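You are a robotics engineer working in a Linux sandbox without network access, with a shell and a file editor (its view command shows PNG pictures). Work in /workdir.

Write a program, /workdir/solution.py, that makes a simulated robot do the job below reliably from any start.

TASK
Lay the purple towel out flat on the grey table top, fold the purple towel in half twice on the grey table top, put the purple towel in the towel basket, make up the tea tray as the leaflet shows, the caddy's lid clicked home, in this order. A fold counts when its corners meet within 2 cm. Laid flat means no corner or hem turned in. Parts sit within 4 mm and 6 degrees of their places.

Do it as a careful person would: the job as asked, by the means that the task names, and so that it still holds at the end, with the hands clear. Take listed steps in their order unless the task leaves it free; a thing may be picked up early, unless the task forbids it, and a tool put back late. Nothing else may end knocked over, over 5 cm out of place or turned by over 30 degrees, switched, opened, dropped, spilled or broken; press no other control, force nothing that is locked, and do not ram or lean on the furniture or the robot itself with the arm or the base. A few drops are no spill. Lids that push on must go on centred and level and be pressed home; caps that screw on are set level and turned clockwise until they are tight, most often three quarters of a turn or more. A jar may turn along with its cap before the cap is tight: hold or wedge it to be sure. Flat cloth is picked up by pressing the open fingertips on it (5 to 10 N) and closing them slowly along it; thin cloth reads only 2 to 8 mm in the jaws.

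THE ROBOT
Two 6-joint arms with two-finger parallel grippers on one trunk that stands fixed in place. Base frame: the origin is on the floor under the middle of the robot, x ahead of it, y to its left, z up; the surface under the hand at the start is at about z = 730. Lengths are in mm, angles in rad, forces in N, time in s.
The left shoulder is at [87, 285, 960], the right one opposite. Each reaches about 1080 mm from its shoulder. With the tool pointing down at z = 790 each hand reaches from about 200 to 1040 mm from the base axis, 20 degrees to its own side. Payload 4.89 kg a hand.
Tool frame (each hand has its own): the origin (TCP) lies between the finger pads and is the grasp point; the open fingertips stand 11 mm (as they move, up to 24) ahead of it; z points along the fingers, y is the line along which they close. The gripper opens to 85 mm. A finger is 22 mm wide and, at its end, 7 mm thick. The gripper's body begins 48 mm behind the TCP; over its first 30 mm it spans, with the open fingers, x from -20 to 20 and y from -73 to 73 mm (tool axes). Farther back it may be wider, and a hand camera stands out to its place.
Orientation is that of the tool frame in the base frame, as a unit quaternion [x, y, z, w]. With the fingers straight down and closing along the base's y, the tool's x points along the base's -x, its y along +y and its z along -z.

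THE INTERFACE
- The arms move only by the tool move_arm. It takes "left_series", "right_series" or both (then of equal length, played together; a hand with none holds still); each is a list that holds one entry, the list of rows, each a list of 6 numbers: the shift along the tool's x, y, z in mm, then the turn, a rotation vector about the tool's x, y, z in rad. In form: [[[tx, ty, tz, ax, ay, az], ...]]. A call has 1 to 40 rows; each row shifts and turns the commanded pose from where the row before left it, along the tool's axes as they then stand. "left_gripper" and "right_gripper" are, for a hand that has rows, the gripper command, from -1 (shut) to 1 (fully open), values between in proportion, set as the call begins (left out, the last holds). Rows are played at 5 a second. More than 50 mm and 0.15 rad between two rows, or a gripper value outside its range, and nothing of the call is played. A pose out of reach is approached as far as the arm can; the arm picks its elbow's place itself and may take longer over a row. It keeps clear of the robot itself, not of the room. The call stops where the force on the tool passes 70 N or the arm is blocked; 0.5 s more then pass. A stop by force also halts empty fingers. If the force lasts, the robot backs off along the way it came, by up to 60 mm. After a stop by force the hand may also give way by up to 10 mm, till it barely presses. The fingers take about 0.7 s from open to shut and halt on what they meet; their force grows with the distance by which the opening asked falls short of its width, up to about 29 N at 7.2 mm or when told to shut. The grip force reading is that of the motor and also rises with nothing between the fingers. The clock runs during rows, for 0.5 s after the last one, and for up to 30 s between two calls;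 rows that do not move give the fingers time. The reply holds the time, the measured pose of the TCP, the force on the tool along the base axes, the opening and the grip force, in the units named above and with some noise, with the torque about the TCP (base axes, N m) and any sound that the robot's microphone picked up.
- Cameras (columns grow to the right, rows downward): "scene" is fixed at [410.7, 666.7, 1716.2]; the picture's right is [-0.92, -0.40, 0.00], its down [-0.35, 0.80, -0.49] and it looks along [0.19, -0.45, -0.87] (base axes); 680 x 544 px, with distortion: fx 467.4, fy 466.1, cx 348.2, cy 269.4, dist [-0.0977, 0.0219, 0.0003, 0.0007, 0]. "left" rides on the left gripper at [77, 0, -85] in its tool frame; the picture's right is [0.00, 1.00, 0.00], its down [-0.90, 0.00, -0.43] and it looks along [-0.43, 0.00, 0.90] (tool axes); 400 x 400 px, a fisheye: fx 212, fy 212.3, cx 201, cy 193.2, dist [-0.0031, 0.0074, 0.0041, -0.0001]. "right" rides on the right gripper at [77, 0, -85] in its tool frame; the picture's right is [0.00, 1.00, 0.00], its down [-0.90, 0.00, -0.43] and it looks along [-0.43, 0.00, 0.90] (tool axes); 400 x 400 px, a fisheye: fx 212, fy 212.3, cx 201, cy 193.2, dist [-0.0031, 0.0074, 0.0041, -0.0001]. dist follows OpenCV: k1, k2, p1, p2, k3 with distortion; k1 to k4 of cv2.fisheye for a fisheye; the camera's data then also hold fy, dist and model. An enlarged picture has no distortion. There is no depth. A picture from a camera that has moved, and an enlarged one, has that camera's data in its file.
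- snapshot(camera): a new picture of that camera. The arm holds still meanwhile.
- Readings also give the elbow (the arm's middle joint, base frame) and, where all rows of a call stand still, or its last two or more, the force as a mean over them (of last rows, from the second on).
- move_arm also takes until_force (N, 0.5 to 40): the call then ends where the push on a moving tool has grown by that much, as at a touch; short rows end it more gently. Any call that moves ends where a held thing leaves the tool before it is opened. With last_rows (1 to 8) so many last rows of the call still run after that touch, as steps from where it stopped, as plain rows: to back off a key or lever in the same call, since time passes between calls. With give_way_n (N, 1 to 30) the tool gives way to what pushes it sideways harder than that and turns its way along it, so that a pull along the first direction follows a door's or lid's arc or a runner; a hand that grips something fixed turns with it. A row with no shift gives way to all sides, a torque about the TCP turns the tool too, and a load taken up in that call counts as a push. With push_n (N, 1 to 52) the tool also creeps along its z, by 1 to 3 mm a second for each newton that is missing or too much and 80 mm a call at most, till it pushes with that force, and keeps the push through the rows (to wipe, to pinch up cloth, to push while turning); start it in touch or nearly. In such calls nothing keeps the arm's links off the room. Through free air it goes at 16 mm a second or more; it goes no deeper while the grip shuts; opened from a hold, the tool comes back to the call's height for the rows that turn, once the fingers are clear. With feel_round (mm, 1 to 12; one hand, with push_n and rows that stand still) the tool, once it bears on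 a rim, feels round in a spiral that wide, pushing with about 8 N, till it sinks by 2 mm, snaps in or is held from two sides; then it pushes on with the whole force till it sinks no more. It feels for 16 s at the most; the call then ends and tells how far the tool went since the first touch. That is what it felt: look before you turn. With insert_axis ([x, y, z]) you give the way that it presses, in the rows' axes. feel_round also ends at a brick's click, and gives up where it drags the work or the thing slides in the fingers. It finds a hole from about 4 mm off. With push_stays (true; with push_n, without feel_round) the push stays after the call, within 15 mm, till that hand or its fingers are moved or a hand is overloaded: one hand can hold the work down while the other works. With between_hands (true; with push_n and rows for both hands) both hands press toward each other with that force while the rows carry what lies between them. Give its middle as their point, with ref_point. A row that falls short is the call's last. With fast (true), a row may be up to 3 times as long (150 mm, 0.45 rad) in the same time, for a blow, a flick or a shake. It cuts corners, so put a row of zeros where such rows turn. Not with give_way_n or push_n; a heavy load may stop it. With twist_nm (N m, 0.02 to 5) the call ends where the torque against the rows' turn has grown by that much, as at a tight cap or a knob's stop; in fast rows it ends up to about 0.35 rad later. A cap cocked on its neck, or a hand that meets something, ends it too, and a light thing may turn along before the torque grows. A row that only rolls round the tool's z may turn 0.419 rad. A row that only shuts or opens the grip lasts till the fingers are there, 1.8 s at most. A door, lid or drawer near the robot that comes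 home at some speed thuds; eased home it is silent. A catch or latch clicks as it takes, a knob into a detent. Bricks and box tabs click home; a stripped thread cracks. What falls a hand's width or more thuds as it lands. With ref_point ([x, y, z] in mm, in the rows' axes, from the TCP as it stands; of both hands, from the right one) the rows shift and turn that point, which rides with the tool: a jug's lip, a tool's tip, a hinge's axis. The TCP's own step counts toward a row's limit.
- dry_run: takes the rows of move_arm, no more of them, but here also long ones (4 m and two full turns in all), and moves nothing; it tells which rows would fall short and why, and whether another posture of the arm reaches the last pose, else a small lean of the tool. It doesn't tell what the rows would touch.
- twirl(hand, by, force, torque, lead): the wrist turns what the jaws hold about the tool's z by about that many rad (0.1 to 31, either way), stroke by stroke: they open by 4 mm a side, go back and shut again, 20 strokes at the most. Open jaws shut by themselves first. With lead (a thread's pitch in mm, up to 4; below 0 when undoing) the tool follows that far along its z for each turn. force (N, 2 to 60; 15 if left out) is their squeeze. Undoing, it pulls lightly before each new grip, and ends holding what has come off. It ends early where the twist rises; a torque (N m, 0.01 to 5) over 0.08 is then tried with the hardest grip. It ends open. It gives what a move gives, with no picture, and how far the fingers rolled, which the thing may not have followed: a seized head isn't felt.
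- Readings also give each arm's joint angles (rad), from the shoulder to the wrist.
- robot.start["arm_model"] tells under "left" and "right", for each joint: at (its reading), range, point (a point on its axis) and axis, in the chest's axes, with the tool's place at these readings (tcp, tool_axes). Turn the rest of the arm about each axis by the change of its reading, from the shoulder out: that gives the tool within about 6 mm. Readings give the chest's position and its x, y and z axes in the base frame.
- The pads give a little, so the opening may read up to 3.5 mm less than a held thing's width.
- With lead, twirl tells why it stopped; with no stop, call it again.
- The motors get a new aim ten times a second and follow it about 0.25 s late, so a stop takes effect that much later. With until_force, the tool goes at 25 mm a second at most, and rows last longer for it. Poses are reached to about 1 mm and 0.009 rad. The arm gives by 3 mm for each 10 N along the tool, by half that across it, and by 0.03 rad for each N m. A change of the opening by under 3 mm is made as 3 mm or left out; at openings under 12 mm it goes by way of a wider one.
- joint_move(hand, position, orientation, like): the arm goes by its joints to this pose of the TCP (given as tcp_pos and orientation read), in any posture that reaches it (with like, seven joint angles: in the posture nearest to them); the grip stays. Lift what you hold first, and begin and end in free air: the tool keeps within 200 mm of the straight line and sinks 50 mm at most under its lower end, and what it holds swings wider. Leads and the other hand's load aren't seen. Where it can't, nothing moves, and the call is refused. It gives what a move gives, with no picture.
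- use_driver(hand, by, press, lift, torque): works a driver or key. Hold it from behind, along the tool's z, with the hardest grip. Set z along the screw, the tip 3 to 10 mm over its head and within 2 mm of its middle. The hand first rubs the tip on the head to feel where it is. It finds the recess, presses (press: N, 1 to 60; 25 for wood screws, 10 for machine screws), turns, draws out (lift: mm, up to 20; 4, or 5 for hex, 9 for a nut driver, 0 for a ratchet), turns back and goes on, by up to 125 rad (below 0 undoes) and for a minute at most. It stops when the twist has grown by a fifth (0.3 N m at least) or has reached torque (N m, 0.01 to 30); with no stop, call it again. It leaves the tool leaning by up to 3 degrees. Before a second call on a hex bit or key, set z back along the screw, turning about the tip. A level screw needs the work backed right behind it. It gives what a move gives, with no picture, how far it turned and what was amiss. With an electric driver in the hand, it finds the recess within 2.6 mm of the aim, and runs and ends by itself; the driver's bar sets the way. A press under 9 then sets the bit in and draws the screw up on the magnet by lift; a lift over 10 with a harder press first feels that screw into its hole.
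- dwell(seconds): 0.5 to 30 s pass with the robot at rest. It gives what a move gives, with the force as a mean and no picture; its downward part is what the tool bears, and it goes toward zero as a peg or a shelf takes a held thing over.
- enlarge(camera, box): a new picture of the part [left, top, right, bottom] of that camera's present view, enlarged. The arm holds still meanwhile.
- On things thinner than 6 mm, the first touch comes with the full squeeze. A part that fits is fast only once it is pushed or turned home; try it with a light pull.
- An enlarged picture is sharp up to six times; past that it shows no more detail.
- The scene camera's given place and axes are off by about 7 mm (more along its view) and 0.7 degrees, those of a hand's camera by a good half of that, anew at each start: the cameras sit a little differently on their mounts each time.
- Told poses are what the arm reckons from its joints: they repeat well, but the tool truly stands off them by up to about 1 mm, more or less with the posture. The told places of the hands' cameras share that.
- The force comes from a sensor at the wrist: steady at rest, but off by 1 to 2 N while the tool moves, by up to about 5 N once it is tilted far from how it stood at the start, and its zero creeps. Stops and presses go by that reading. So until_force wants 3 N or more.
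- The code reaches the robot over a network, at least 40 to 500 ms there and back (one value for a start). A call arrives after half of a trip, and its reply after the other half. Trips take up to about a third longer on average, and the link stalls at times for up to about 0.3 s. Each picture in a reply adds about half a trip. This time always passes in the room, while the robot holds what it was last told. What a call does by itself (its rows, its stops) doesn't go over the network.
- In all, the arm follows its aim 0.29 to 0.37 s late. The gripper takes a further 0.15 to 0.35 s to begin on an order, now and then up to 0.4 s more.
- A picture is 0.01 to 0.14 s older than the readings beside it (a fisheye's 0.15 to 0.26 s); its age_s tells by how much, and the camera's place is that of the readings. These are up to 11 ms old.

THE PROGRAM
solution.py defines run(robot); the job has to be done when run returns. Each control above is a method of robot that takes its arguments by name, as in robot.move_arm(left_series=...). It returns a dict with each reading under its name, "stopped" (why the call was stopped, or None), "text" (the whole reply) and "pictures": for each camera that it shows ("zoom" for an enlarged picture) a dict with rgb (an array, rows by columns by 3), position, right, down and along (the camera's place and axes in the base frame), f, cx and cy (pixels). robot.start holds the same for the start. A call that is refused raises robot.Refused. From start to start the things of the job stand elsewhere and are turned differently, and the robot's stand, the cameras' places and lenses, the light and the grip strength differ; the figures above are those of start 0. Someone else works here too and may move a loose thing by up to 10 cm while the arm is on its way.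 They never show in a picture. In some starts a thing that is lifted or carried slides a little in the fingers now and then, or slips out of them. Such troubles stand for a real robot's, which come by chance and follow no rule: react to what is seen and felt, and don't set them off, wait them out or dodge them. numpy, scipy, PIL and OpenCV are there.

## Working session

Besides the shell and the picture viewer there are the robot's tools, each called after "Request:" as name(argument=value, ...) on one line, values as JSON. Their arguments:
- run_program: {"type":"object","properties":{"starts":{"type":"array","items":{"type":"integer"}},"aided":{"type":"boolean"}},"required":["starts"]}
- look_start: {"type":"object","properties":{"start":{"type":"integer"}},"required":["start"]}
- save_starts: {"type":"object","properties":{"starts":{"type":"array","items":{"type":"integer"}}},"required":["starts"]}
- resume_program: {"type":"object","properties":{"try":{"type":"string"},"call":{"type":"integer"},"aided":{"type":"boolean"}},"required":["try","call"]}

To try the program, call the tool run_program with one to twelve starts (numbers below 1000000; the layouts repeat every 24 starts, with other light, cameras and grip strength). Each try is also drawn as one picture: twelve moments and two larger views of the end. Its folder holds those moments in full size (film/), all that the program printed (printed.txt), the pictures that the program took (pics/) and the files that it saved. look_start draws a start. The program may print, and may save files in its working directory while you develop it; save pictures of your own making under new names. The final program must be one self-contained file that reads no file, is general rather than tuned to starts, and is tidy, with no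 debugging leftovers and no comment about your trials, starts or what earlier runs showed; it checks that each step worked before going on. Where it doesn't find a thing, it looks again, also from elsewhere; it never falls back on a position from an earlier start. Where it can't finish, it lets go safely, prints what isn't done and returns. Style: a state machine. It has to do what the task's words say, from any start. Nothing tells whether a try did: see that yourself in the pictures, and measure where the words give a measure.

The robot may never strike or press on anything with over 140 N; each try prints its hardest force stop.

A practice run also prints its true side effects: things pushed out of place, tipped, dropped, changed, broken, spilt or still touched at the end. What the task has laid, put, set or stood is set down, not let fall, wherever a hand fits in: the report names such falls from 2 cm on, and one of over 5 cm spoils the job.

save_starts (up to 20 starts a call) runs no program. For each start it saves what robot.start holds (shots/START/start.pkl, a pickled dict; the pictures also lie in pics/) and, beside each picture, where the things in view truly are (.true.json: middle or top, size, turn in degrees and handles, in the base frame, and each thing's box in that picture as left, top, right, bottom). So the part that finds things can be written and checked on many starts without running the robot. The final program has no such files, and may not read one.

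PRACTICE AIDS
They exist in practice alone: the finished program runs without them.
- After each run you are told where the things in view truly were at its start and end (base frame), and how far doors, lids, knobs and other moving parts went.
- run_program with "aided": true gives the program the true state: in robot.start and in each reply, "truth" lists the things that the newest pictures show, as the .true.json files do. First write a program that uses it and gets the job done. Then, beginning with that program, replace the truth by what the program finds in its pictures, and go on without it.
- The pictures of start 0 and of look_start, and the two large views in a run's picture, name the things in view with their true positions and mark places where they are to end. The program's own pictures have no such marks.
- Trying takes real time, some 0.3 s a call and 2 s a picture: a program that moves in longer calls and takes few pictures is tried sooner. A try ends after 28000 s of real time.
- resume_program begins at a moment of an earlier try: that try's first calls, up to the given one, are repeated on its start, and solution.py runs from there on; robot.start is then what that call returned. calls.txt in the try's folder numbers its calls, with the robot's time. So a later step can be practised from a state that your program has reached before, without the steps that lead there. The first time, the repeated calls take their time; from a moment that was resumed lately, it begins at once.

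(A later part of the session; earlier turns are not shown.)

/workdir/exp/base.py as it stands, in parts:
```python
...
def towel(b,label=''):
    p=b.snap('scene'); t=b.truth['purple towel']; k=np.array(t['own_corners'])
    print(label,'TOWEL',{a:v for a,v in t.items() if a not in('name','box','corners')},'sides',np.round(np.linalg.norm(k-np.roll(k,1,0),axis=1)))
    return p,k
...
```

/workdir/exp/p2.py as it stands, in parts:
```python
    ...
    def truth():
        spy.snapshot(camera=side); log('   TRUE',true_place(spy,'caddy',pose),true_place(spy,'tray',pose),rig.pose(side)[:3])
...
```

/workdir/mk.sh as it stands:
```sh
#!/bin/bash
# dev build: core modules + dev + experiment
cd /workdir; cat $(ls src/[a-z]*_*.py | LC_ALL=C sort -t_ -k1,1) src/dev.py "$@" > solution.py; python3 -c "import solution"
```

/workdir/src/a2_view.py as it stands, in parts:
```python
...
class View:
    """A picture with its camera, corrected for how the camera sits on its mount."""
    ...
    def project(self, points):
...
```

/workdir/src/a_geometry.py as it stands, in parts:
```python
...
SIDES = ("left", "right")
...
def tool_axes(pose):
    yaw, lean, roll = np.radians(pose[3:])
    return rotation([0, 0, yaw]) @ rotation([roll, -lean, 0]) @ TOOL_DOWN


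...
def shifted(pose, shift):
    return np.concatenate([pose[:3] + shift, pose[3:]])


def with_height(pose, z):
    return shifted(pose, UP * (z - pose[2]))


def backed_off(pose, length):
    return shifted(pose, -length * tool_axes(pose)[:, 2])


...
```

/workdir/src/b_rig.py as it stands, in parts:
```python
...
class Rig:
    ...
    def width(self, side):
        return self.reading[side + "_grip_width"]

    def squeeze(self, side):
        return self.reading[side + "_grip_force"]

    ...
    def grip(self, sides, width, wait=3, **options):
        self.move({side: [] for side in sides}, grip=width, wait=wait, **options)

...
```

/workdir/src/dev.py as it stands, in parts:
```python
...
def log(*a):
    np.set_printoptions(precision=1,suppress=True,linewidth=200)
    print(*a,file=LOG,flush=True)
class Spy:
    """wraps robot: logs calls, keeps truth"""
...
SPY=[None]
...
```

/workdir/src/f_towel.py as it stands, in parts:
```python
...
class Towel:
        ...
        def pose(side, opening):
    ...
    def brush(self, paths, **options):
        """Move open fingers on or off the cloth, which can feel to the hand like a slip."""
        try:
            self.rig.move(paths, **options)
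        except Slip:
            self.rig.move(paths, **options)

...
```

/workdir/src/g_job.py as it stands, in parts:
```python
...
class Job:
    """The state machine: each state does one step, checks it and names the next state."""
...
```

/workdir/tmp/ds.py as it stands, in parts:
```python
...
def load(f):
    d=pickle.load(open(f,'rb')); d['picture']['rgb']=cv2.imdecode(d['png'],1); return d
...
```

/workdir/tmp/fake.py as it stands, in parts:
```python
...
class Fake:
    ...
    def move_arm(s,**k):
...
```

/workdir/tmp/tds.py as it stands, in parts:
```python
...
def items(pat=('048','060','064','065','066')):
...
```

View /workdir/tmp/s2402.png

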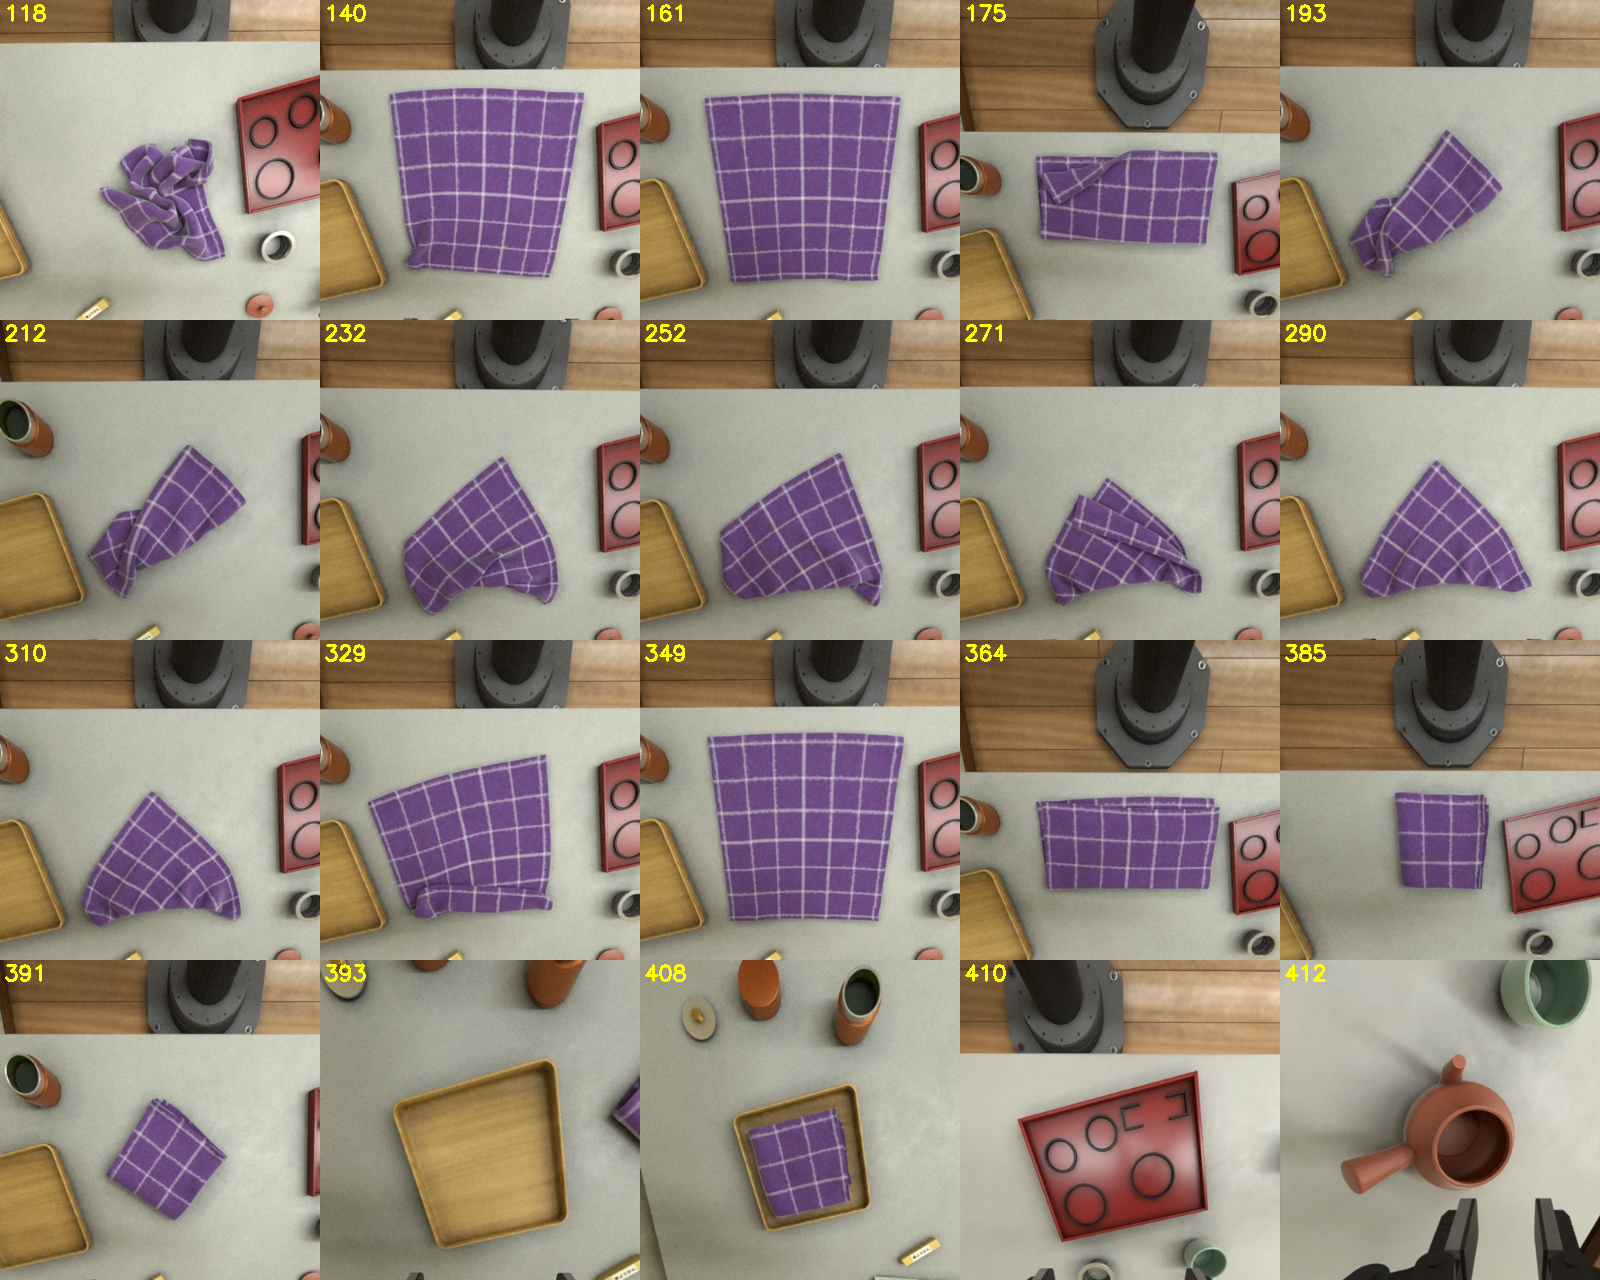

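```bash
cd /workdir; cat > tmp/towelsheet.py <<'E'
"""contact sheet of the towel pictures of runs: those that follow a long gap of calls and show much purple"""
import sys,cv2,numpy as np,glob,os
def purple(im):
    h=cv2.cvtColor(im,cv2.COLOR_BGR2HSV); return ((h[...,0]>120)&(h[...,0]<160)&(h[...,1]>60)).mean()
rows=[];s=int(os.environ.get('S',200));n=int(os.environ.get('N',8))
for run in sys.argv[2:]:
    fs=sorted(glob.glob(run+'/pics/*_zoom.png'),key=lambda f:int(f.split('/')[-1].split('_')[0])); ims=[];last=0
    for f in fs:
        c=int(f.split('/')[-1].split('_')[0]); gap=c-last; last=c
        if gap<6: continue
        im=cv2.imread(f)
        if purple(im)<0.04: continue
        im=cv2.resize(im,(s,s),interpolation=cv2.INTER_AREA); cv2.putText(im,f'{run[-4:]}:{c}',(4,16),0,.5,(0,255,255),2); ims.append(im)
    while len(ims)%n: ims.append(np.zeros((s,s,3),np.uint8))
    rows+=[np.hstack(ims[i:i+n]) for i in range(0,len(ims),n)]
cv2.imwrite(sys.argv[1],np.vstack(rows))
E
python3 tmp/towelsheet.py tmp/sa.png runs/073_start240[01345]; python3 tmp/towelsheet.py tmp/sb.png runs/073_start240[6-9] runs/073_start241[01]
```

```text
(no output)
```

View /workdir/tmp/sa.png

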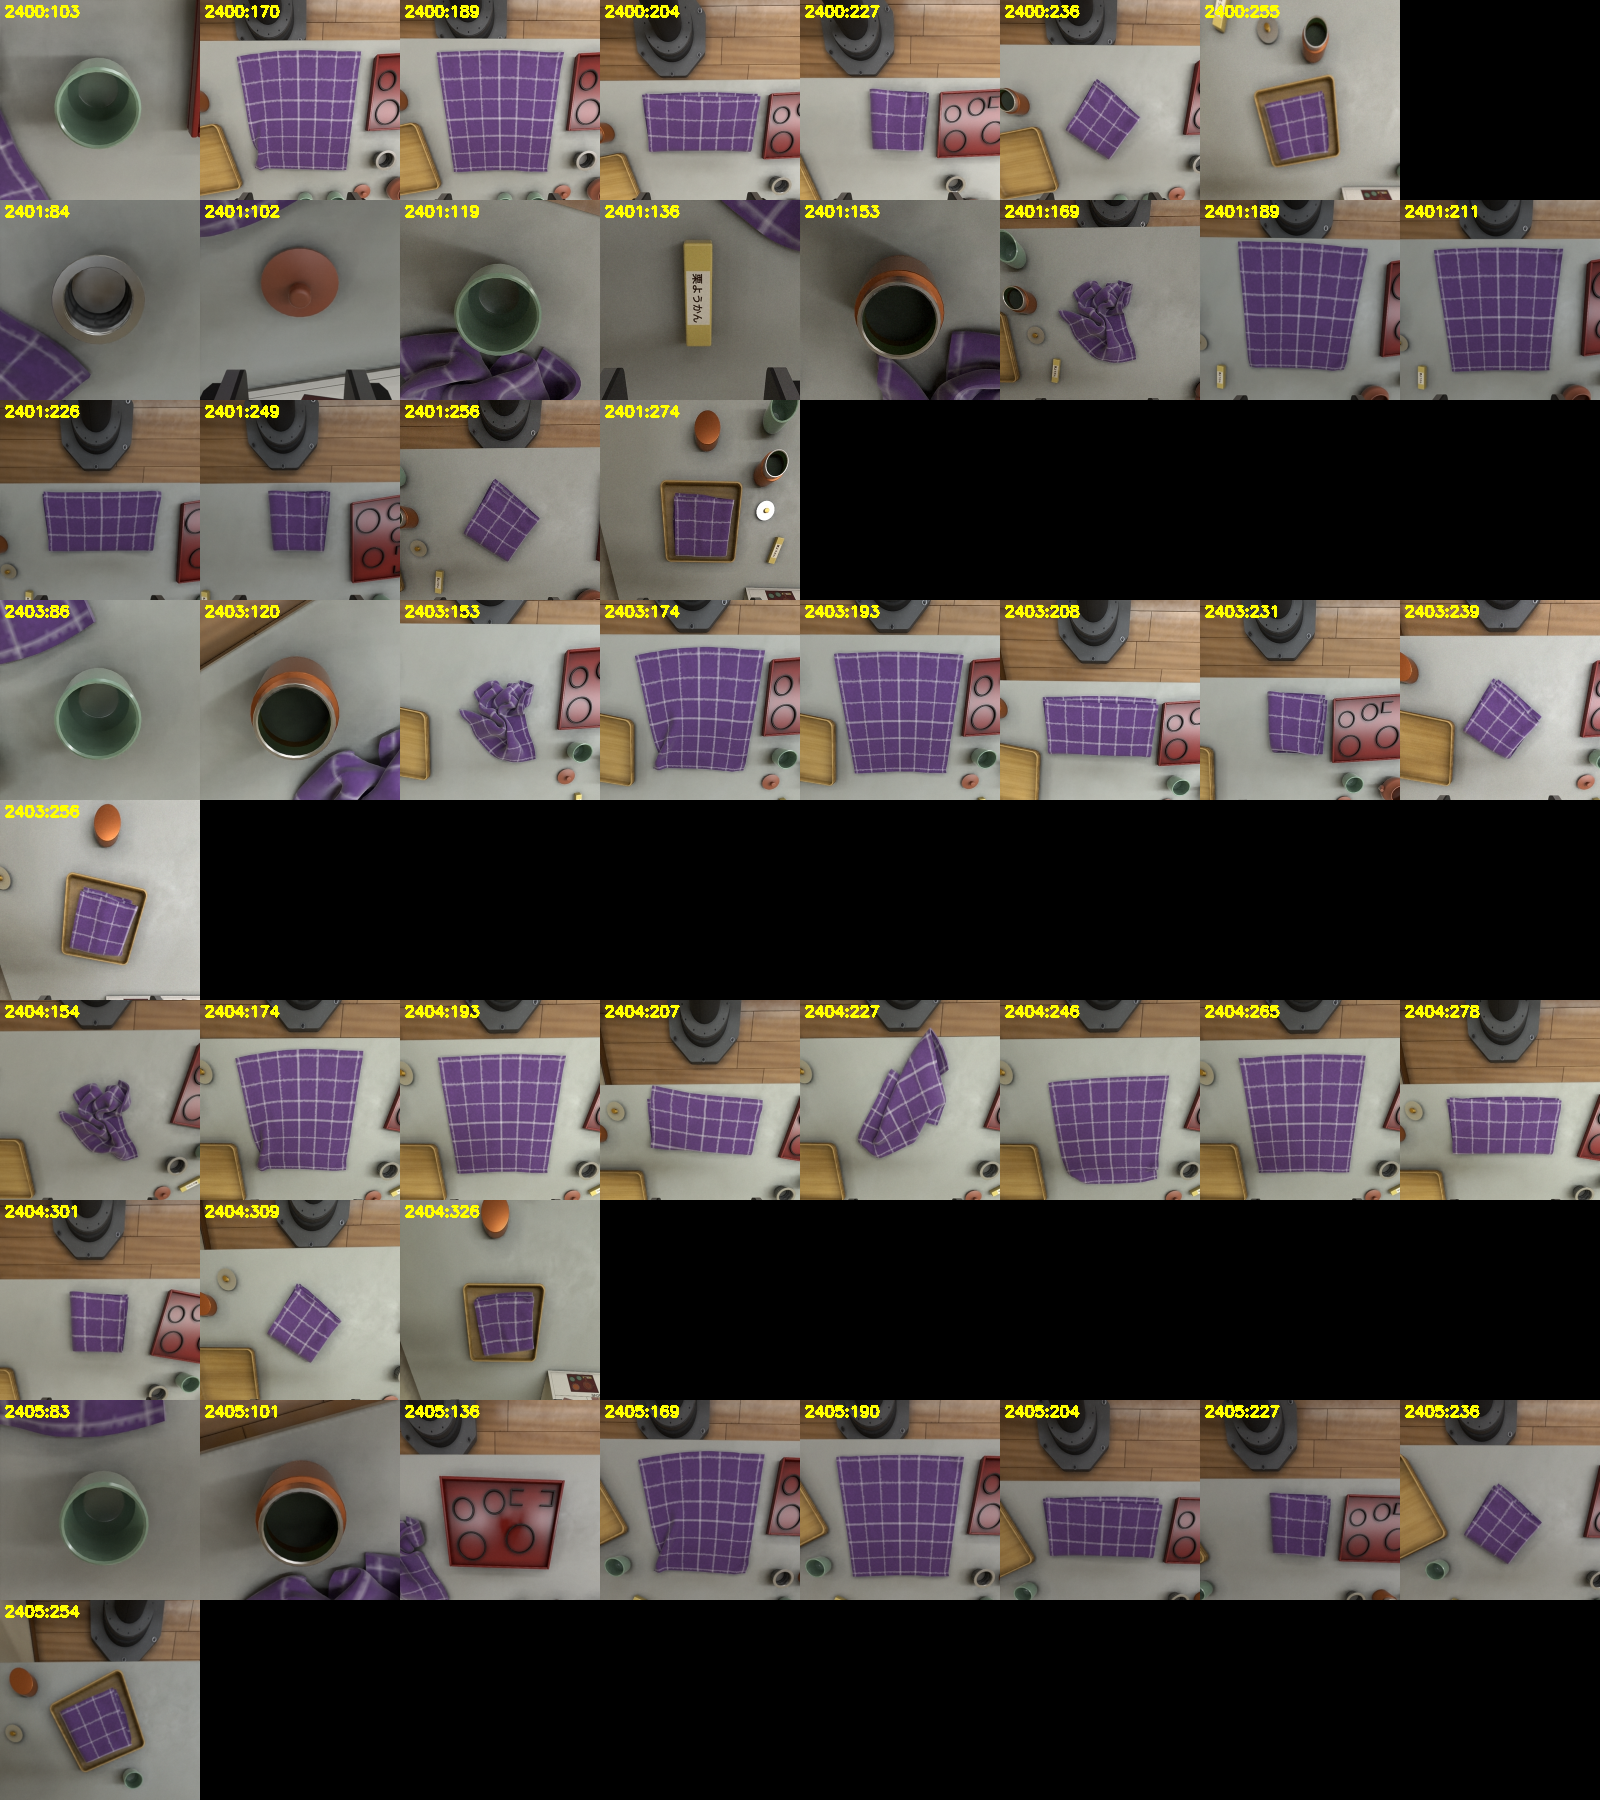

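View /workdir/tmp/sb.png

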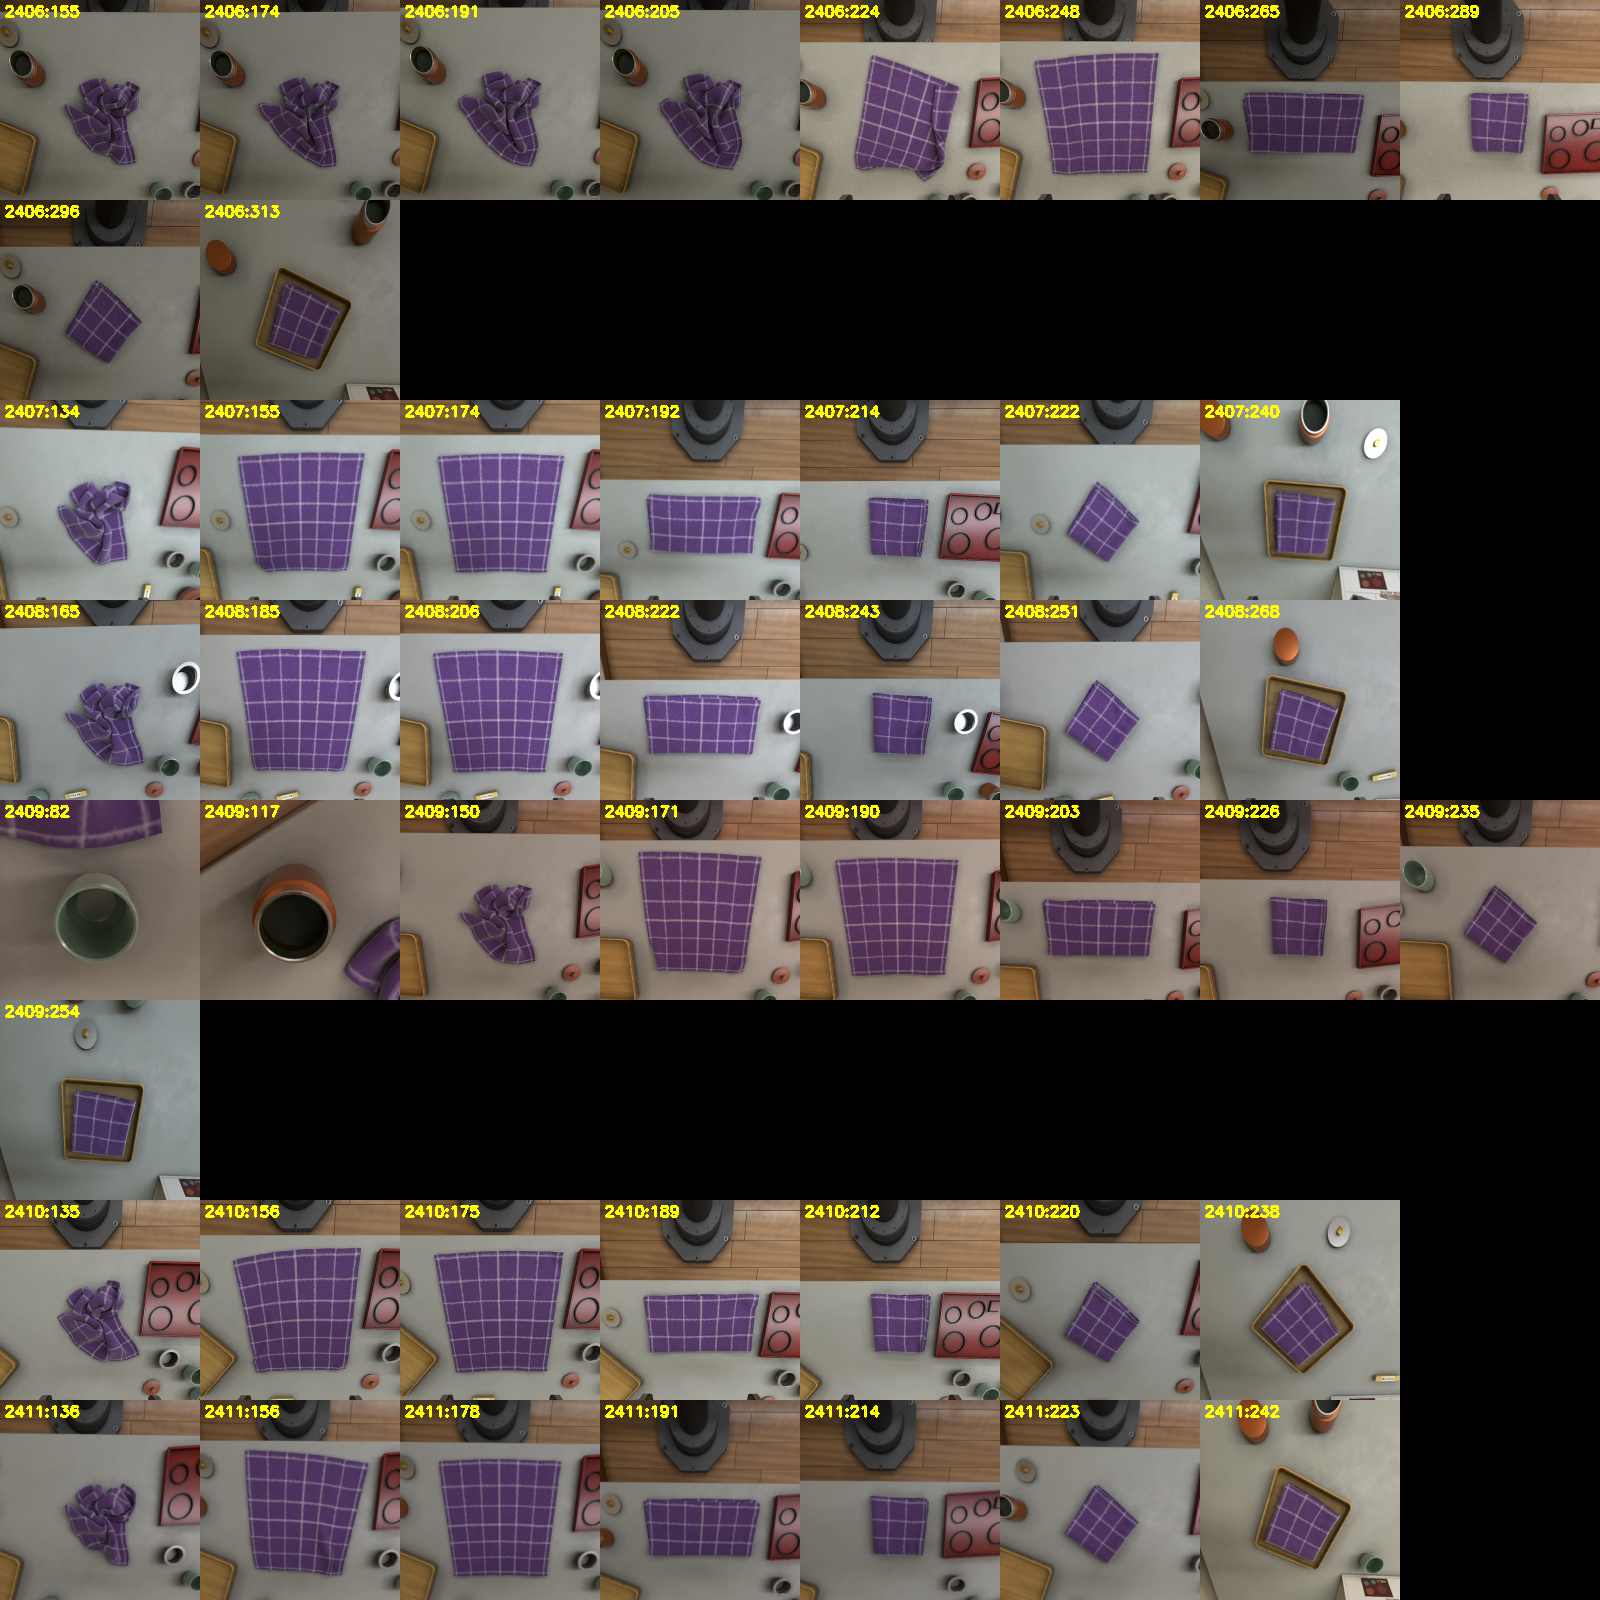

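```bash
cd /workdir; sed -n 160,176p runs/073_start2402/calls.txt; echo; sed -n 192,208p runs/073_start2404/calls.txt; cat src/b_rig.py; ls exp | tail -30; cat exp/b72.py exp/pk.py
```

```text
160 385.1 s move_arm
161 385.3 s enlarge
162 389.9 s move_arm
163 391.3 s move_arm
164 393.7 s move_arm
165 396.3 s move_arm
166 398.9 s move_arm
167 405.1 s move_arm
168 406.9 s move_arm
169 412.9 s move_arm
170 414.7 s move_arm
171 420.7 s move_arm
172 423.1 s move_arm
173 424.5 s move_arm
174 426.5 s move_arm
175 428.1 s move_arm
176 432.4 s move_arm

192 451.1 s move_arm
193 452.5 s move_arm
194 454.8 s move_arm
195 457.4 s move_arm
196 459.7 s move_arm
197 465.8 s move_arm
198 467.6 s move_arm
199 470.7 s move_arm
200 472.2 s move_arm
201 475.5 s move_arm
202 479.9 s move_arm
203 481.6 s move_arm
204 483.4 s move_arm
205 484.7 s move_arm
206 486.3 s move_arm
207 490.6 s move_arm
208 493.4 s move_arm
# -------------------------------------------------------------------- robot

class Arm:
    """What one arm can reach without changing its posture."""

    ROLL_LIMIT = 166.0

    def __init__(self, side, start):
        model = start["arm_model"][side]
        point, axis = np.array(model["point"]), np.array(model["axis"])
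        across = axis[1]

        def in_plane(vector):
            return np.linalg.norm(vector - across * (vector @ across))

        self.base = point[0] + start["chest position"]
        self.offset = (point[5] - point[0]) @ across
        self.span = in_plane(point[3] - point[1]) + in_plane(point[4] - point[3])
        self.wrist_link = abs((point[6] - point[5]) @ axis[5])
        self.hand_length = abs((model["tcp"] - point[5]) @ axis[6])
        self.right_limit = -520.0

    def posture(self, pose):
        """The forearm's far end, the normal of the arm's plane and the wrist's roll."""
        axes = tool_axes(pose)
        wrist = pose[:3] - self.hand_length * axes[:, 2] - self.base
        sine = np.clip(self.offset / np.hypot(*wrist[:2]), -1, 1)
        across = at_height(heading(bearing(wrist) - np.degrees(np.arcsin(sine)) + 90), 0.0)
        outward = unit(np.cross(axes[:, 2], across))
        roll = np.degrees(np.arctan2(-axes[:, 1] @ outward, -axes[:, 0] @ outward))
        return wrist - self.wrist_link * outward - self.offset * across, across, roll

    def reaches(self, pose, spare=10.0):
        forearm, across, roll = self.posture(pose)
        return bool(178 < np.linalg.norm(forearm) < self.span - spare
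                    and abs(roll) < self.ROLL_LIMIT
                    and abs(tool_axes(pose)[:, 2] @ across) < 0.85
                    and self.base[1] + forearm[1] > self.right_limit)

    def within(self, pose):
        """The pose, drawn in toward the shoulder as far as the arm is too short for it."""
        inward = at_height(unit(self.base[:2] - pose[:2]), 0.0)
        while np.linalg.norm(self.posture(pose)[0]) > self.span - 6 and distance(pose, self.base) > 400:
            pose = shifted(pose, inward * 3)
        return pose

    def unwound(self, pose):
        """The same pose, its yaw counted the way the wrist gets there."""
        _, across, roll = self.posture(pose)
        natural = bearing(across) - 90 + roll
        pose = np.array(pose, float)
        pose[3] = natural + wrap(pose[3] - natural)
        return pose


class Rig:
    """Moves, grips and pictures, in poses of the base frame."""

    SAFE_Z = 885.0
    VIEW_BIAS = 5.0

    def __init__(self, robot):
        self.robot = robot
        self.reading = robot.start
        self.snaps = 0
        self.arms = {side: Arm(side, robot.start) for side in SIDES}
        self.lenses = {side: robot.start["pictures"][side] for side in SIDES}
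        self.mounts = {side: np.zeros(6) for side in SIDES}
        self.greys = {side: None for side in SIDES}
        self.rest_poses = {"left": np.array([370.0, 520, 1020, 0, 0, 0]),
                           "right": np.array([370.0, -380, 1020, 0, 0, 0])}
        self.camera_axes = {side: tool_axes(self.pose(side)).T @ View(self.lenses[side]).axes
                            for side in SIDES}
        # Rows start from the commanded pose, which the measured one misses by a little.
        self.aims = {side: self.pose(side) for side in SIDES}

    def pose(self, side):
        axes = Rotation.from_quat(self.reading[side + "_orientation"]).as_matrix()
        return self.arms[side].unwound(pose_from(self.reading[side + "_tcp_pos"], axes))

    def width(self, side):
        return self.reading[side + "_grip_width"]

    def squeeze(self, side):
        return self.reading[side + "_grip_force"]

    def force(self, side):
        return np.array(self.reading[side + "_contact_force"])

    def move(self, paths, speed=220.0, grip=None, wait=0, **options):
        """Lead each hand through its poses, in step. True if a touch ended the move."""
        paths = {side: [self.arms[side].within(pose) for pose in poses] for side, poses in paths.items()}
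        for _ in range(2):
            if self._play(paths, speed, grip, wait, options):
                return True
            paths = {side: poses[-1:] for side, poses in paths.items()
                     if poses and np.linalg.norm(self.pose(side)[:3] - poses[-1][:3]) > 20}
            if not paths or "push_n" in options:
                return False
            NOTE("ASTRAY", {side: (self.pose(side), poses[-1]) for side, poses in paths.items()})
        raise Trouble(f"the {min(paths)} hand fell short of its goal")

    def _play(self, paths, speed, grip, wait, options):
        tracks = {side: [self.aims[side]] for side in paths}
        for goals in zip(*paths.values()):
            legs = {side: self.arms[side].unwound(goal) - tracks[side][-1]
                    for side, goal in zip(paths, goals)}
            count = max(max(np.linalg.norm(leg[:3]) * 5 / speed,
                            (abs(leg[3]) + np.linalg.norm(leg[4:])) / 8, 1)
                        for leg in legs.values())
            count = int(np.ceil(count))
            for side, leg in legs.items():
                origin = tracks[side][-1]
                tracks[side] += [origin + leg * (i + 1) / count for i in range(count)]
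        series = {side: self._rows(track) + [[0.0] * 6] * wait for side, track in tracks.items()}
        for first in range(0, len(next(iter(series.values()))), 40):
            call = dict(options)
            for side, rows in series.items():
                call[side + "_series"] = [rows[first:first + 40]]
                if grip is not None:
                    call[side + "_gripper"] = float(np.clip(2 * grip / FULL_OPEN - 1, -1, 1))
            self.reading = self.robot.move_arm(**call)
            self.snaps += "heard: snap" in self.reading["text"]
            stopped = self.reading["stopped"]
            for side, track in tracks.items():
                aim, pose = track[min(first + 40, len(track) - 1)], self.pose(side)
                astray = np.linalg.norm(pose - aim) > 4 or stopped or "push_n" in options
                self.aims[side] = pose if astray else aim
            if stopped and ("feel_round" in options and "it sank" in stopped
                            or "until_force" in options and "as was asked" in stopped):
                return True
            if stopped:
                raise (Slip if "left the tool" in stopped else Trouble)(stopped)
        return False

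    @staticmethod
    def _rows(track):
        rows = []
        for here, there in zip(track, track[1:]):
            axes = tool_axes(here)
            turn = Rotation.from_matrix(axes.T @ tool_axes(there)).as_rotvec()
            rows.append([float(v) for v in (*(axes.T @ (there[:3] - here[:3])), *turn)])
        return rows

    def go(self, side, *poses, **options):
        return self.move({side: list(poses)}, **options)

    def grip(self, sides, width, wait=3, **options):
        self.move({side: [] for side in sides}, grip=width, wait=wait, **options)

    def travel(self, goals, **options):
        """Take empty hands to poses, passing over everything on the table."""
        paths = {}
        for side, goal in goals.items():
            here = self.pose(side)
            paths[side] = [with_height(here, max(here[2], self.SAFE_Z)),
                           with_height(goal, max(goal[2], self.SAFE_Z)), goal]
        self.move(paths, **options)

    def rest(self, *sides):
        away = {side: self.rest_poses[side] for side in sides
                if np.linalg.norm(self.pose(side)[:3] - self.rest_poses[side][:3]) > 30}
        if away:
            self.travel(away)

    def withdraw(self):
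        """Ease the fingers of a low hand open and draw it out upward."""
        for side in SIDES:
            pose = self.pose(side)
            if pose[2] < self.SAFE_Z - 5:
                self.grip([side], self.width(side) + 12)
                pose = backed_off(pose, 25)
                self.go(side, pose, with_height(pose, self.SAFE_Z + 25), speed=100)

    def make_way(self, side, *poses):
        """Send the other hand to its rest if it is near where this one is going."""
        other = self.pose(OTHER[side])
        if min(SIGN[side] * (pose[1] - other[1]) for pose in (self.pose(side), *poses)) < 420:
            self.rest(OTHER[side])

    def view_pose(self, side, target, height, offset=(0.0, 0.0)):
        """A pose whose camera looks on a point from as nearly above as the arm allows."""
        arm = self.arms[side]
        inward = np.sign(self.rest_poses[side][1] * 0.5 - target[1])
        steps = [(back, aside) for back in range(0, 440, 30) for aside in range(0, 330, 40)]
        for back, aside in sorted(steps, key=lambda step: np.hypot(*step)):
            aside *= inward
            camera = np.array([target[0] - back + offset[0], target[1] + aside + offset[1],
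                               TABLE_Z + height])
            lean, roll = np.degrees(np.arctan2(target[:2] - camera[:2], height))
            pose = np.array([*camera, 0, lean - self.VIEW_BIAS, roll / 2])
            pose = shifted(pose, -tool_axes(pose) @ CAMERA_ON_TOOL)
            if arm.reaches(pose):
                return pose
        raise Trouble("no place to look from")

    def picture(self, side, target, radius):
        """An enlarged picture of what lies within a radius of a point."""
        pose = self.pose(side)
        axes = tool_axes(pose)
        lens = View(self.lenses[side])
        lens.position, lens.axes = pose[:3] + axes @ CAMERA_ON_TOOL, axes @ self.camera_axes[side]
        middle = lens.project(target)
        size = lens.rgb.shape[0]
        half = lens.focal[0] * np.arctan(radius / np.linalg.norm(target - lens.position))
        half = int(np.clip(half, size / 12, size / 3))
        left, top = (int(v) for v in np.clip(middle - half, 0, size - 2 * half))
        reply = self.robot.enlarge(camera=side, box=[left, top, left + 2 * half, top + 2 * half])
        return self.view(side, reply["pictures"]["zoom"])

    def view(self, side, picture):
        return View(picture, self.mounts[side], self.greys[side])

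    def nearer(self, point):
        return min(SIDES, key=lambda side: distance(self.arms[side].base, point))

    def look(self, side, target, radius, height, offset=(0.0, 0.0)):
        target = at_height(target, TABLE_Z + 15)
        pose = self.view_pose(side, target, height, offset)
        self.make_way(side, pose)
        self.travel({side: pose}, grip=FULL_OPEN, wait=2)
        return self.picture(side, target, radius)


e5.py
e6.py
e7.py
e8.py
e9.py
full.py
g1.py
h1.py
i1.py
p1.py
p2.py
pk.py
r1.py
r2.py
r3.py
s1.py
s2.py
s3.py
s4.py
s5.py
s6.py
s7.py
s8.py
s9.py
t1.py
t2.py
t64.py
t65.py
t66.py
w1.py
def run(robot):
    n=start_no(); i=n%12
    TUNES.update(surveys=5,skip=4,calls=800,only='towel')
    if i%2: TUNES.update(t2=35,z2=19)
    instrument()
    log('TUNES',TUNES)
    dev_run(robot)
def PEEKS(label):
    spy=SPY[0]; spy.snapshot(camera='scene'); t=spy.truth['purple towel'][0]; rig=SPY[1].rig
    tips={s:np.round(backed_off(rig.pose(s),-tips_ahead(0))[:3],1).tolist() for s in SIDES}
    log('PEEK',json.dumps([label,t['own_corners'],tips,[rig.width(s) for s in SIDES]]))
def instrument():
    pinch,let_go,lift_off=Towel.pinch_hems,Towel.let_go,Towel.lift_off
    st=lambda: sys._getframe(2).f_code.co_name
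    def p(s,*a,**k):
        w=st(); pinch(s,*a,**k)
        if w!='spread': PEEKS('pinched')
    def l(s,*a,**k):
        if st()=='flip': PEEKS('landed')
        let_go(s,*a,**k)
    def o(s,*a,**k):
        if st()=='stow' or sys._getframe(2).f_code.co_name=='flip': PEEKS('opened')
        lift_off(s,*a,**k)
    Towel.pinch_hems,Towel.let_go,Towel.lift_off=p,l,o
    grip=Rig.grip
    def g(s,*a,**k):
        if st()=='stow': PEEKS('landed')
        grip(s,*a,**k)
    Rig.grip=g
```

```bash
cd /workdir; cat src/a_geometry.py; cat tmp/fs.py
```

```text
"""Fold the purple towel into its basket, then make up the tea tray.

Lengths are in mm and angles in degrees, in the robot's base frame. A tool pose
is [x, y, z, yaw, lean, roll]: with all angles zero the fingers point straight
down and close along y. Lean tips them toward the yawed x, roll toward the yawed y.
"""
from collections import Counter
from dataclasses import dataclass, replace
from itertools import permutations, product

import cv2
import numpy as np
from scipy.optimize import least_squares
from scipy.spatial.transform import Rotation

SIDES = ("left", "right")
OTHER = {"left": "right", "right": "left"}
SIGN = {"left": 1, "right": -1}
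UP = np.array([0.0, 0.0, 1.0])
TOOL_DOWN = np.diag([-1.0, 1.0, -1.0])
CAMERA_ON_TOOL = np.array([77.0, 0.0, -85.0])
FULL_OPEN = 85.0
TABLE_Z = 730.0
TABLE_LENGTH = 1360.0
TABLE_MARGIN = 10.0


class Trouble(Exception):
    """A step did not work and has to be tried afresh."""


class Slip(Trouble):
    """The hand felt something leave its fingers."""


class Replan(Trouble):
    """A step has to be planned anew, but what is known of the table still holds."""


# ---------------------------------------------------------------- geometry

def unit(vector):
    vector = np.asarray(vector, float)
    return vector / max(np.linalg.norm(vector), 1e-9)


def distance(a, b):
    return float(np.linalg.norm(np.asarray(a, float)[:2] - np.asarray(b, float)[:2]))


def heading(angle):
    angle = np.radians(angle)
    return np.stack([np.cos(angle), np.sin(angle)], -1)


def bearing(vector):
    return float(np.degrees(np.arctan2(vector[1], vector[0])))


def wrap(angle, period=360.0):
    return (angle + period / 2) % period - period / 2


def turned(points, angle):
    """Points (x, y or x, y, z) turned about the vertical."""
    points = np.array(points, float)
    cos, sin = heading(angle)
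    points[..., :2] = points[..., :2] @ np.array([[cos, sin], [-sin, cos]])
    return points


def at_height(points, z):
    points = np.asarray(points, float)[..., :2]
    return np.concatenate([points, np.broadcast_to(z, points.shape[:-1])[..., None]], -1)


def segment_gap(points, a, b):
    """Distance of points from the line segment a-b, in plan."""
    offsets = np.asarray(points, float)[..., :2] - a[:2]
    along = b[:2] - a[:2]
    share = np.clip(offsets @ along / max(along @ along, 1e-9), 0, 1)
    return np.linalg.norm(offsets - share[..., None] * along, axis=-1)


def box_gap(points, centre, yaw, half):
    """Distance of points from a rectangle, in plan; negative inside."""
    excess = np.abs(turned(np.asarray(points, float)[..., :2] - centre[:2], -yaw)) - half
    return np.linalg.norm(np.maximum(excess, 0), axis=-1) + np.minimum(excess.max(-1), 0)


def rotation(vector):
    return cv2.Rodrigues(np.array(vector, float))[0]


def tool_axes(pose):
    yaw, lean, roll = np.radians(pose[3:])
    return rotation([0, 0, yaw]) @ rotation([roll, -lean, 0]) @ TOOL_DOWN


def pose_from(position, axes):
    fingers = axes[:, 2]
    tilt = unit(fingers[:2]) * np.arccos(np.clip(-fingers[2], -1, 1))
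    upright = rotation([-tilt[1], tilt[0], 0]) @ axes @ TOOL_DOWN
    yaw = bearing(upright[:2, 0])
    return np.array([*position, yaw, *np.degrees(turned(tilt, -yaw))])


def shifted(pose, shift):
    return np.concatenate([pose[:3] + shift, pose[3:]])


def with_height(pose, z):
    return shifted(pose, UP * (z - pose[2]))


def backed_off(pose, length):
    return shifted(pose, -length * tool_axes(pose)[:, 2])


def carried(pose, start, end):
    """A pose moved along with a thing that goes from one place (x, y, z, yaw) to another."""
    turn = end[3] - start[3]
    return np.array([*(end[:3] + turned(pose[:3] - start[:3], turn)), pose[3] + turn, *pose[4:]])


def local_point(place, offset):
    """A point given in a thing's own frame, in the base frame."""
    return place[:3] + turned(offset, place[3])


def tips_ahead(width):
    """How far the fingertips stand ahead of the TCP at an opening."""
    return float(np.interp(width, [0, 20, 40, 60, 85], [24, 23.5, 21.5, 18, 11]))


def tip_pose(tip, width, yaw, lean=0.0, roll=0.0):
    """The tool pose that puts the middle of the fingertips at a point."""
    return backed_off(np.array([*tip, yaw, lean, roll], float), tips_ahead(width))


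def gripper_points(width):
    """Points on the gripper's hull, in tool axes."""
    half, tip = width / 2, tips_ahead(width)
    rows = [(11, half + 1, tip), (11, half + 7, tip), (8, half + 14, tip - 6),
            (11, half + 7, tip - 20), (8, half + 14, tip - 22), (13, half + 14, tip - 40),
            (15, half + 33, tip - 45), (15, (half + 105) / 2, tip - 68), (15, 71, tip - 88),
            (20, 20, -48), (38, 20, -100), (20, 38, -100), (45, 20, -170), (20, 45, -170)]
    points = [(sx * x, sy * y, z) for x, y, z in rows for sx in (-1, 0, 1) for sy in (-1, 1)]
    camera = [(63, -93), (85, -82), (100, -110), (-31, -83), (-57, -83)]
    return np.array(points + [(x, y, z) for x, z in camera for y in (-19, 0, 19)], float)


"""corner statistics per stage, in the pad's frame"""
import re,glob,sys,numpy as np
np.set_printoptions(precision=0,suppress=True,linewidth=200)
def turned(p,a): c,s=np.cos(np.radians(a)),np.sin(np.radians(a)); return p@np.array([[c,s],[-s,c]])
def ang(v): return np.degrees(np.arctan2(v[1],v[0]))
rows={}
for d in sorted(sum((glob.glob('/workdir/runs/'+p) for p in sys.argv[1:]),[])):
    L=open(d+'/log.txt').read().split('\n'); state=None; order=None; sil=None
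    for l in L:
        if l.startswith('==='): state=l.split()[1]
        m=re.match(r'  \* tidy\? \d (\[\[.*?\]\])',l)
        if m: sil=np.array(eval(m[1]))
        m=re.match(r'TOWEL folds (\d) (\w+) spread \d+ (\[\[.*?\]\])',l)
        if not m: continue
        k=np.array(eval(m[3]),float); f=int(m[1])
        if f==0:
            if m[2]=='ok':
                order=[np.argmax(k[:,:2]@v) for v in ((-1,1),(-1,-1),(1,-1),(1,1))]; k0=k[order]; rot=ang(k0[0]-k0[1])-90
                print(d[-11:],'flat rot %.0f'%rot,'sides',np.linalg.norm(k0-np.roll(k0,-1,0),axis=1))
            continue
        if order is None: continue
        k=k[order]
        if f==1:
            r=[turned(k[3,:2]-k[0,:2],-rot),turned(k[2,:2]-k[1,:2],-rot)]
            print('     ',state,m[2],'FL-NL',r[0],'FR-NR',r[1],'max %.0f'%max(map(np.linalg.norm,r))); rows.setdefault(state,[]).append(np.ravel(r))
        else:
            if sil is not None:
                c=min(sil,key=lambda p:np.linalg.norm(p-k[:,:2].mean(0))); a=ang(sil.mean(0)-c)+45
            r=turned(k[[3,2,1],:2]-k[0,:2],-a); sp=max(np.linalg.norm(p[:2]-q[:2]) for p in k for q in k)
            print('     ',state,m[2],'FL',r[0],'FR',r[1],'NR',r[2],'spread %.0f'%sp,'z',k[[0,3,2,1],2]-730); rows.setdefault(state,[]).append(np.ravel(r))
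for s,r in rows.items(): print(s,len(r),'mean',np.mean(r,0),'sd',np.std(r,0))
```

```bash
cd /workdir; cat > exp/probe1.py <<'E'
def run(robot):
    import pickle
    spy=Spy(robot)
    pics={h:spy.snapshot(camera=h)['pictures'][h] for h in SIDES}
    r=spy.move_arm(left_series=[[[0.]*6]],right_series=[[[0.]*6]])
    spy.start={**r,'pictures':pics,'arm_model':MODEL}
    job=Job(spy); SPY[:]=[spy,job]; rig=job.rig
    sv=View(spy.snapshot(camera='scene')['pictures']['scene'])
    def pk(label):
        p=rig.pose('right'); m=sv.project(p[:3]).astype(int)
        spy.enlarge(camera='scene',box=[int(m[0]-55),int(m[1]-50),int(m[0]+55),int(m[1]+50)]); spy.enlarge(camera='right',box=[110,190,290,370])
        spy.snapshot(camera='scene'); t=spy.truth['purple towel'][0]
        log(label,t['own_corners'],{s:np.round(backed_off(rig.pose(s),-24)[:3]).tolist() for s in SIDES},[(rig.width(s),rig.squeeze(s)) for s in SIDES])
    pk('landed')
    poses={s:rig.pose(s) for s in SIDES}
    rig.grip(poses,24); pk('opened')
    for d in (15,40):
        job.towel.brush({s:[shifted(p,-d*tool_axes([*p[:4],0,p[5]])[:,2])] for s,p in poses.items()},speed=120); pk(f'back {d}')
    job.towel.brush({s:[with_height(rig.pose(s),p[2]+80)] for s,p in poses.items()},speed=120); pk('up')
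E
python3 - <<'PY' > tmp/model.py
import pickle,base64
s=pickle.load(open('/workdir/shots/0/start.pkl','rb'))
print('MODEL=pickle.loads(__import__("base64").b64decode(%r))'%base64.b64encode(pickle.dumps(s['arm_model'])))
PY
./mk.sh tmp/model.py exp/probe1.py
```

```text
(no output)
```

Request:
resume_program(try="073_start2402", call=171, aided=true)

```text
start 2402: the program ran to its end; ended at 432 s after 23 calls; force stops 0; side effects: none; picture: runs/074_start2402/film.png
truly, at the start (base frame, mm): purple towel middle [653.0, -30.0, 751.0], its own corners [[558.0, 7.0, 736.0], [610.0, -97.0, 733.0], [636.0, -155.0, 738.0], [763.0, 87.0, 739.0]], 31% lying open; grey table top top [808.0, -80.0, 730.0], turned -90.0 degrees; chaki basket top [713.0, -440.0, 734.0], turned -77.0 degrees; lacquer tea tray middle [568.0, 216.0, 740.0], turned -77.0 degrees; clay teapot middle [835.0, 325.0, 762.0], turned 38.0 degrees; tea strainer middle [742.0, 176.0, 749.0], turned -90.0 degrees; clay teapot lid middle [878.0, 175.0, 744.0], turned -175.0 degrees; copper caddy middle [514.0, -300.0, 762.0], turned 29.0 degrees; inner caddy lid middle [501.0, -606.0, 739.0], turned 164.0 degrees; celadon cup middle [830.0, -12.0, 758.0], turned -121.0 degrees; celadon cup middle [548.0, -204.0, 758.0], turned 43.0 degrees; wrapped sweet middle [886.0, -197.0, 738.0], turned 127.0 degrees; outer caddy lid middle [471.0, -508.0, 745.0], turned -155.0 degrees; towel basket middle [713.0, -440.0, 744.0], turned -77.0 degrees
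truly, at the end (base frame, mm): purple towel middle [654.0, -163.0, 744.0], its own corners [[557.0, -52.0, 733.0], [700.0, -251.0, 737.0], [725.0, -226.0, 732.0], [602.0, -15.0, 733.0]], 35% lying open; grey table top top [808.0, -80.0, 730.0], turned -90.0 degrees; chaki basket top [713.0, -440.0, 734.0], turned -77.0 degrees; lacquer tea tray middle [568.0, 216.0, 740.0], turned -77.0 degrees; clay teapot middle [835.0, 325.0, 762.0], turned 38.0 degrees; tea strainer middle [742.0, 176.0, 749.0], turned -90.0 degrees; clay teapot lid middle [878.0, 175.0, 744.0], turned -175.0 degrees; copper caddy middle [503.0, -369.0, 762.0], turned 20.0 degrees; celadon cup middle [704.0, 350.0, 758.0], turned -101.0 degrees; celadon cup middle [543.0, 492.0, 758.0], turned 113.0 degrees; wrapped sweet middle [886.0, -197.0, 738.0], turned 127.0 degrees; outer caddy lid middle [471.0, -508.0, 745.0], turned -155.0 degrees; towel basket middle [713.0, -440.0, 744.0], turned -77.0 degrees; leaflet middle [1059.0, -81.0, 863.0], turned -94.0 degrees
```

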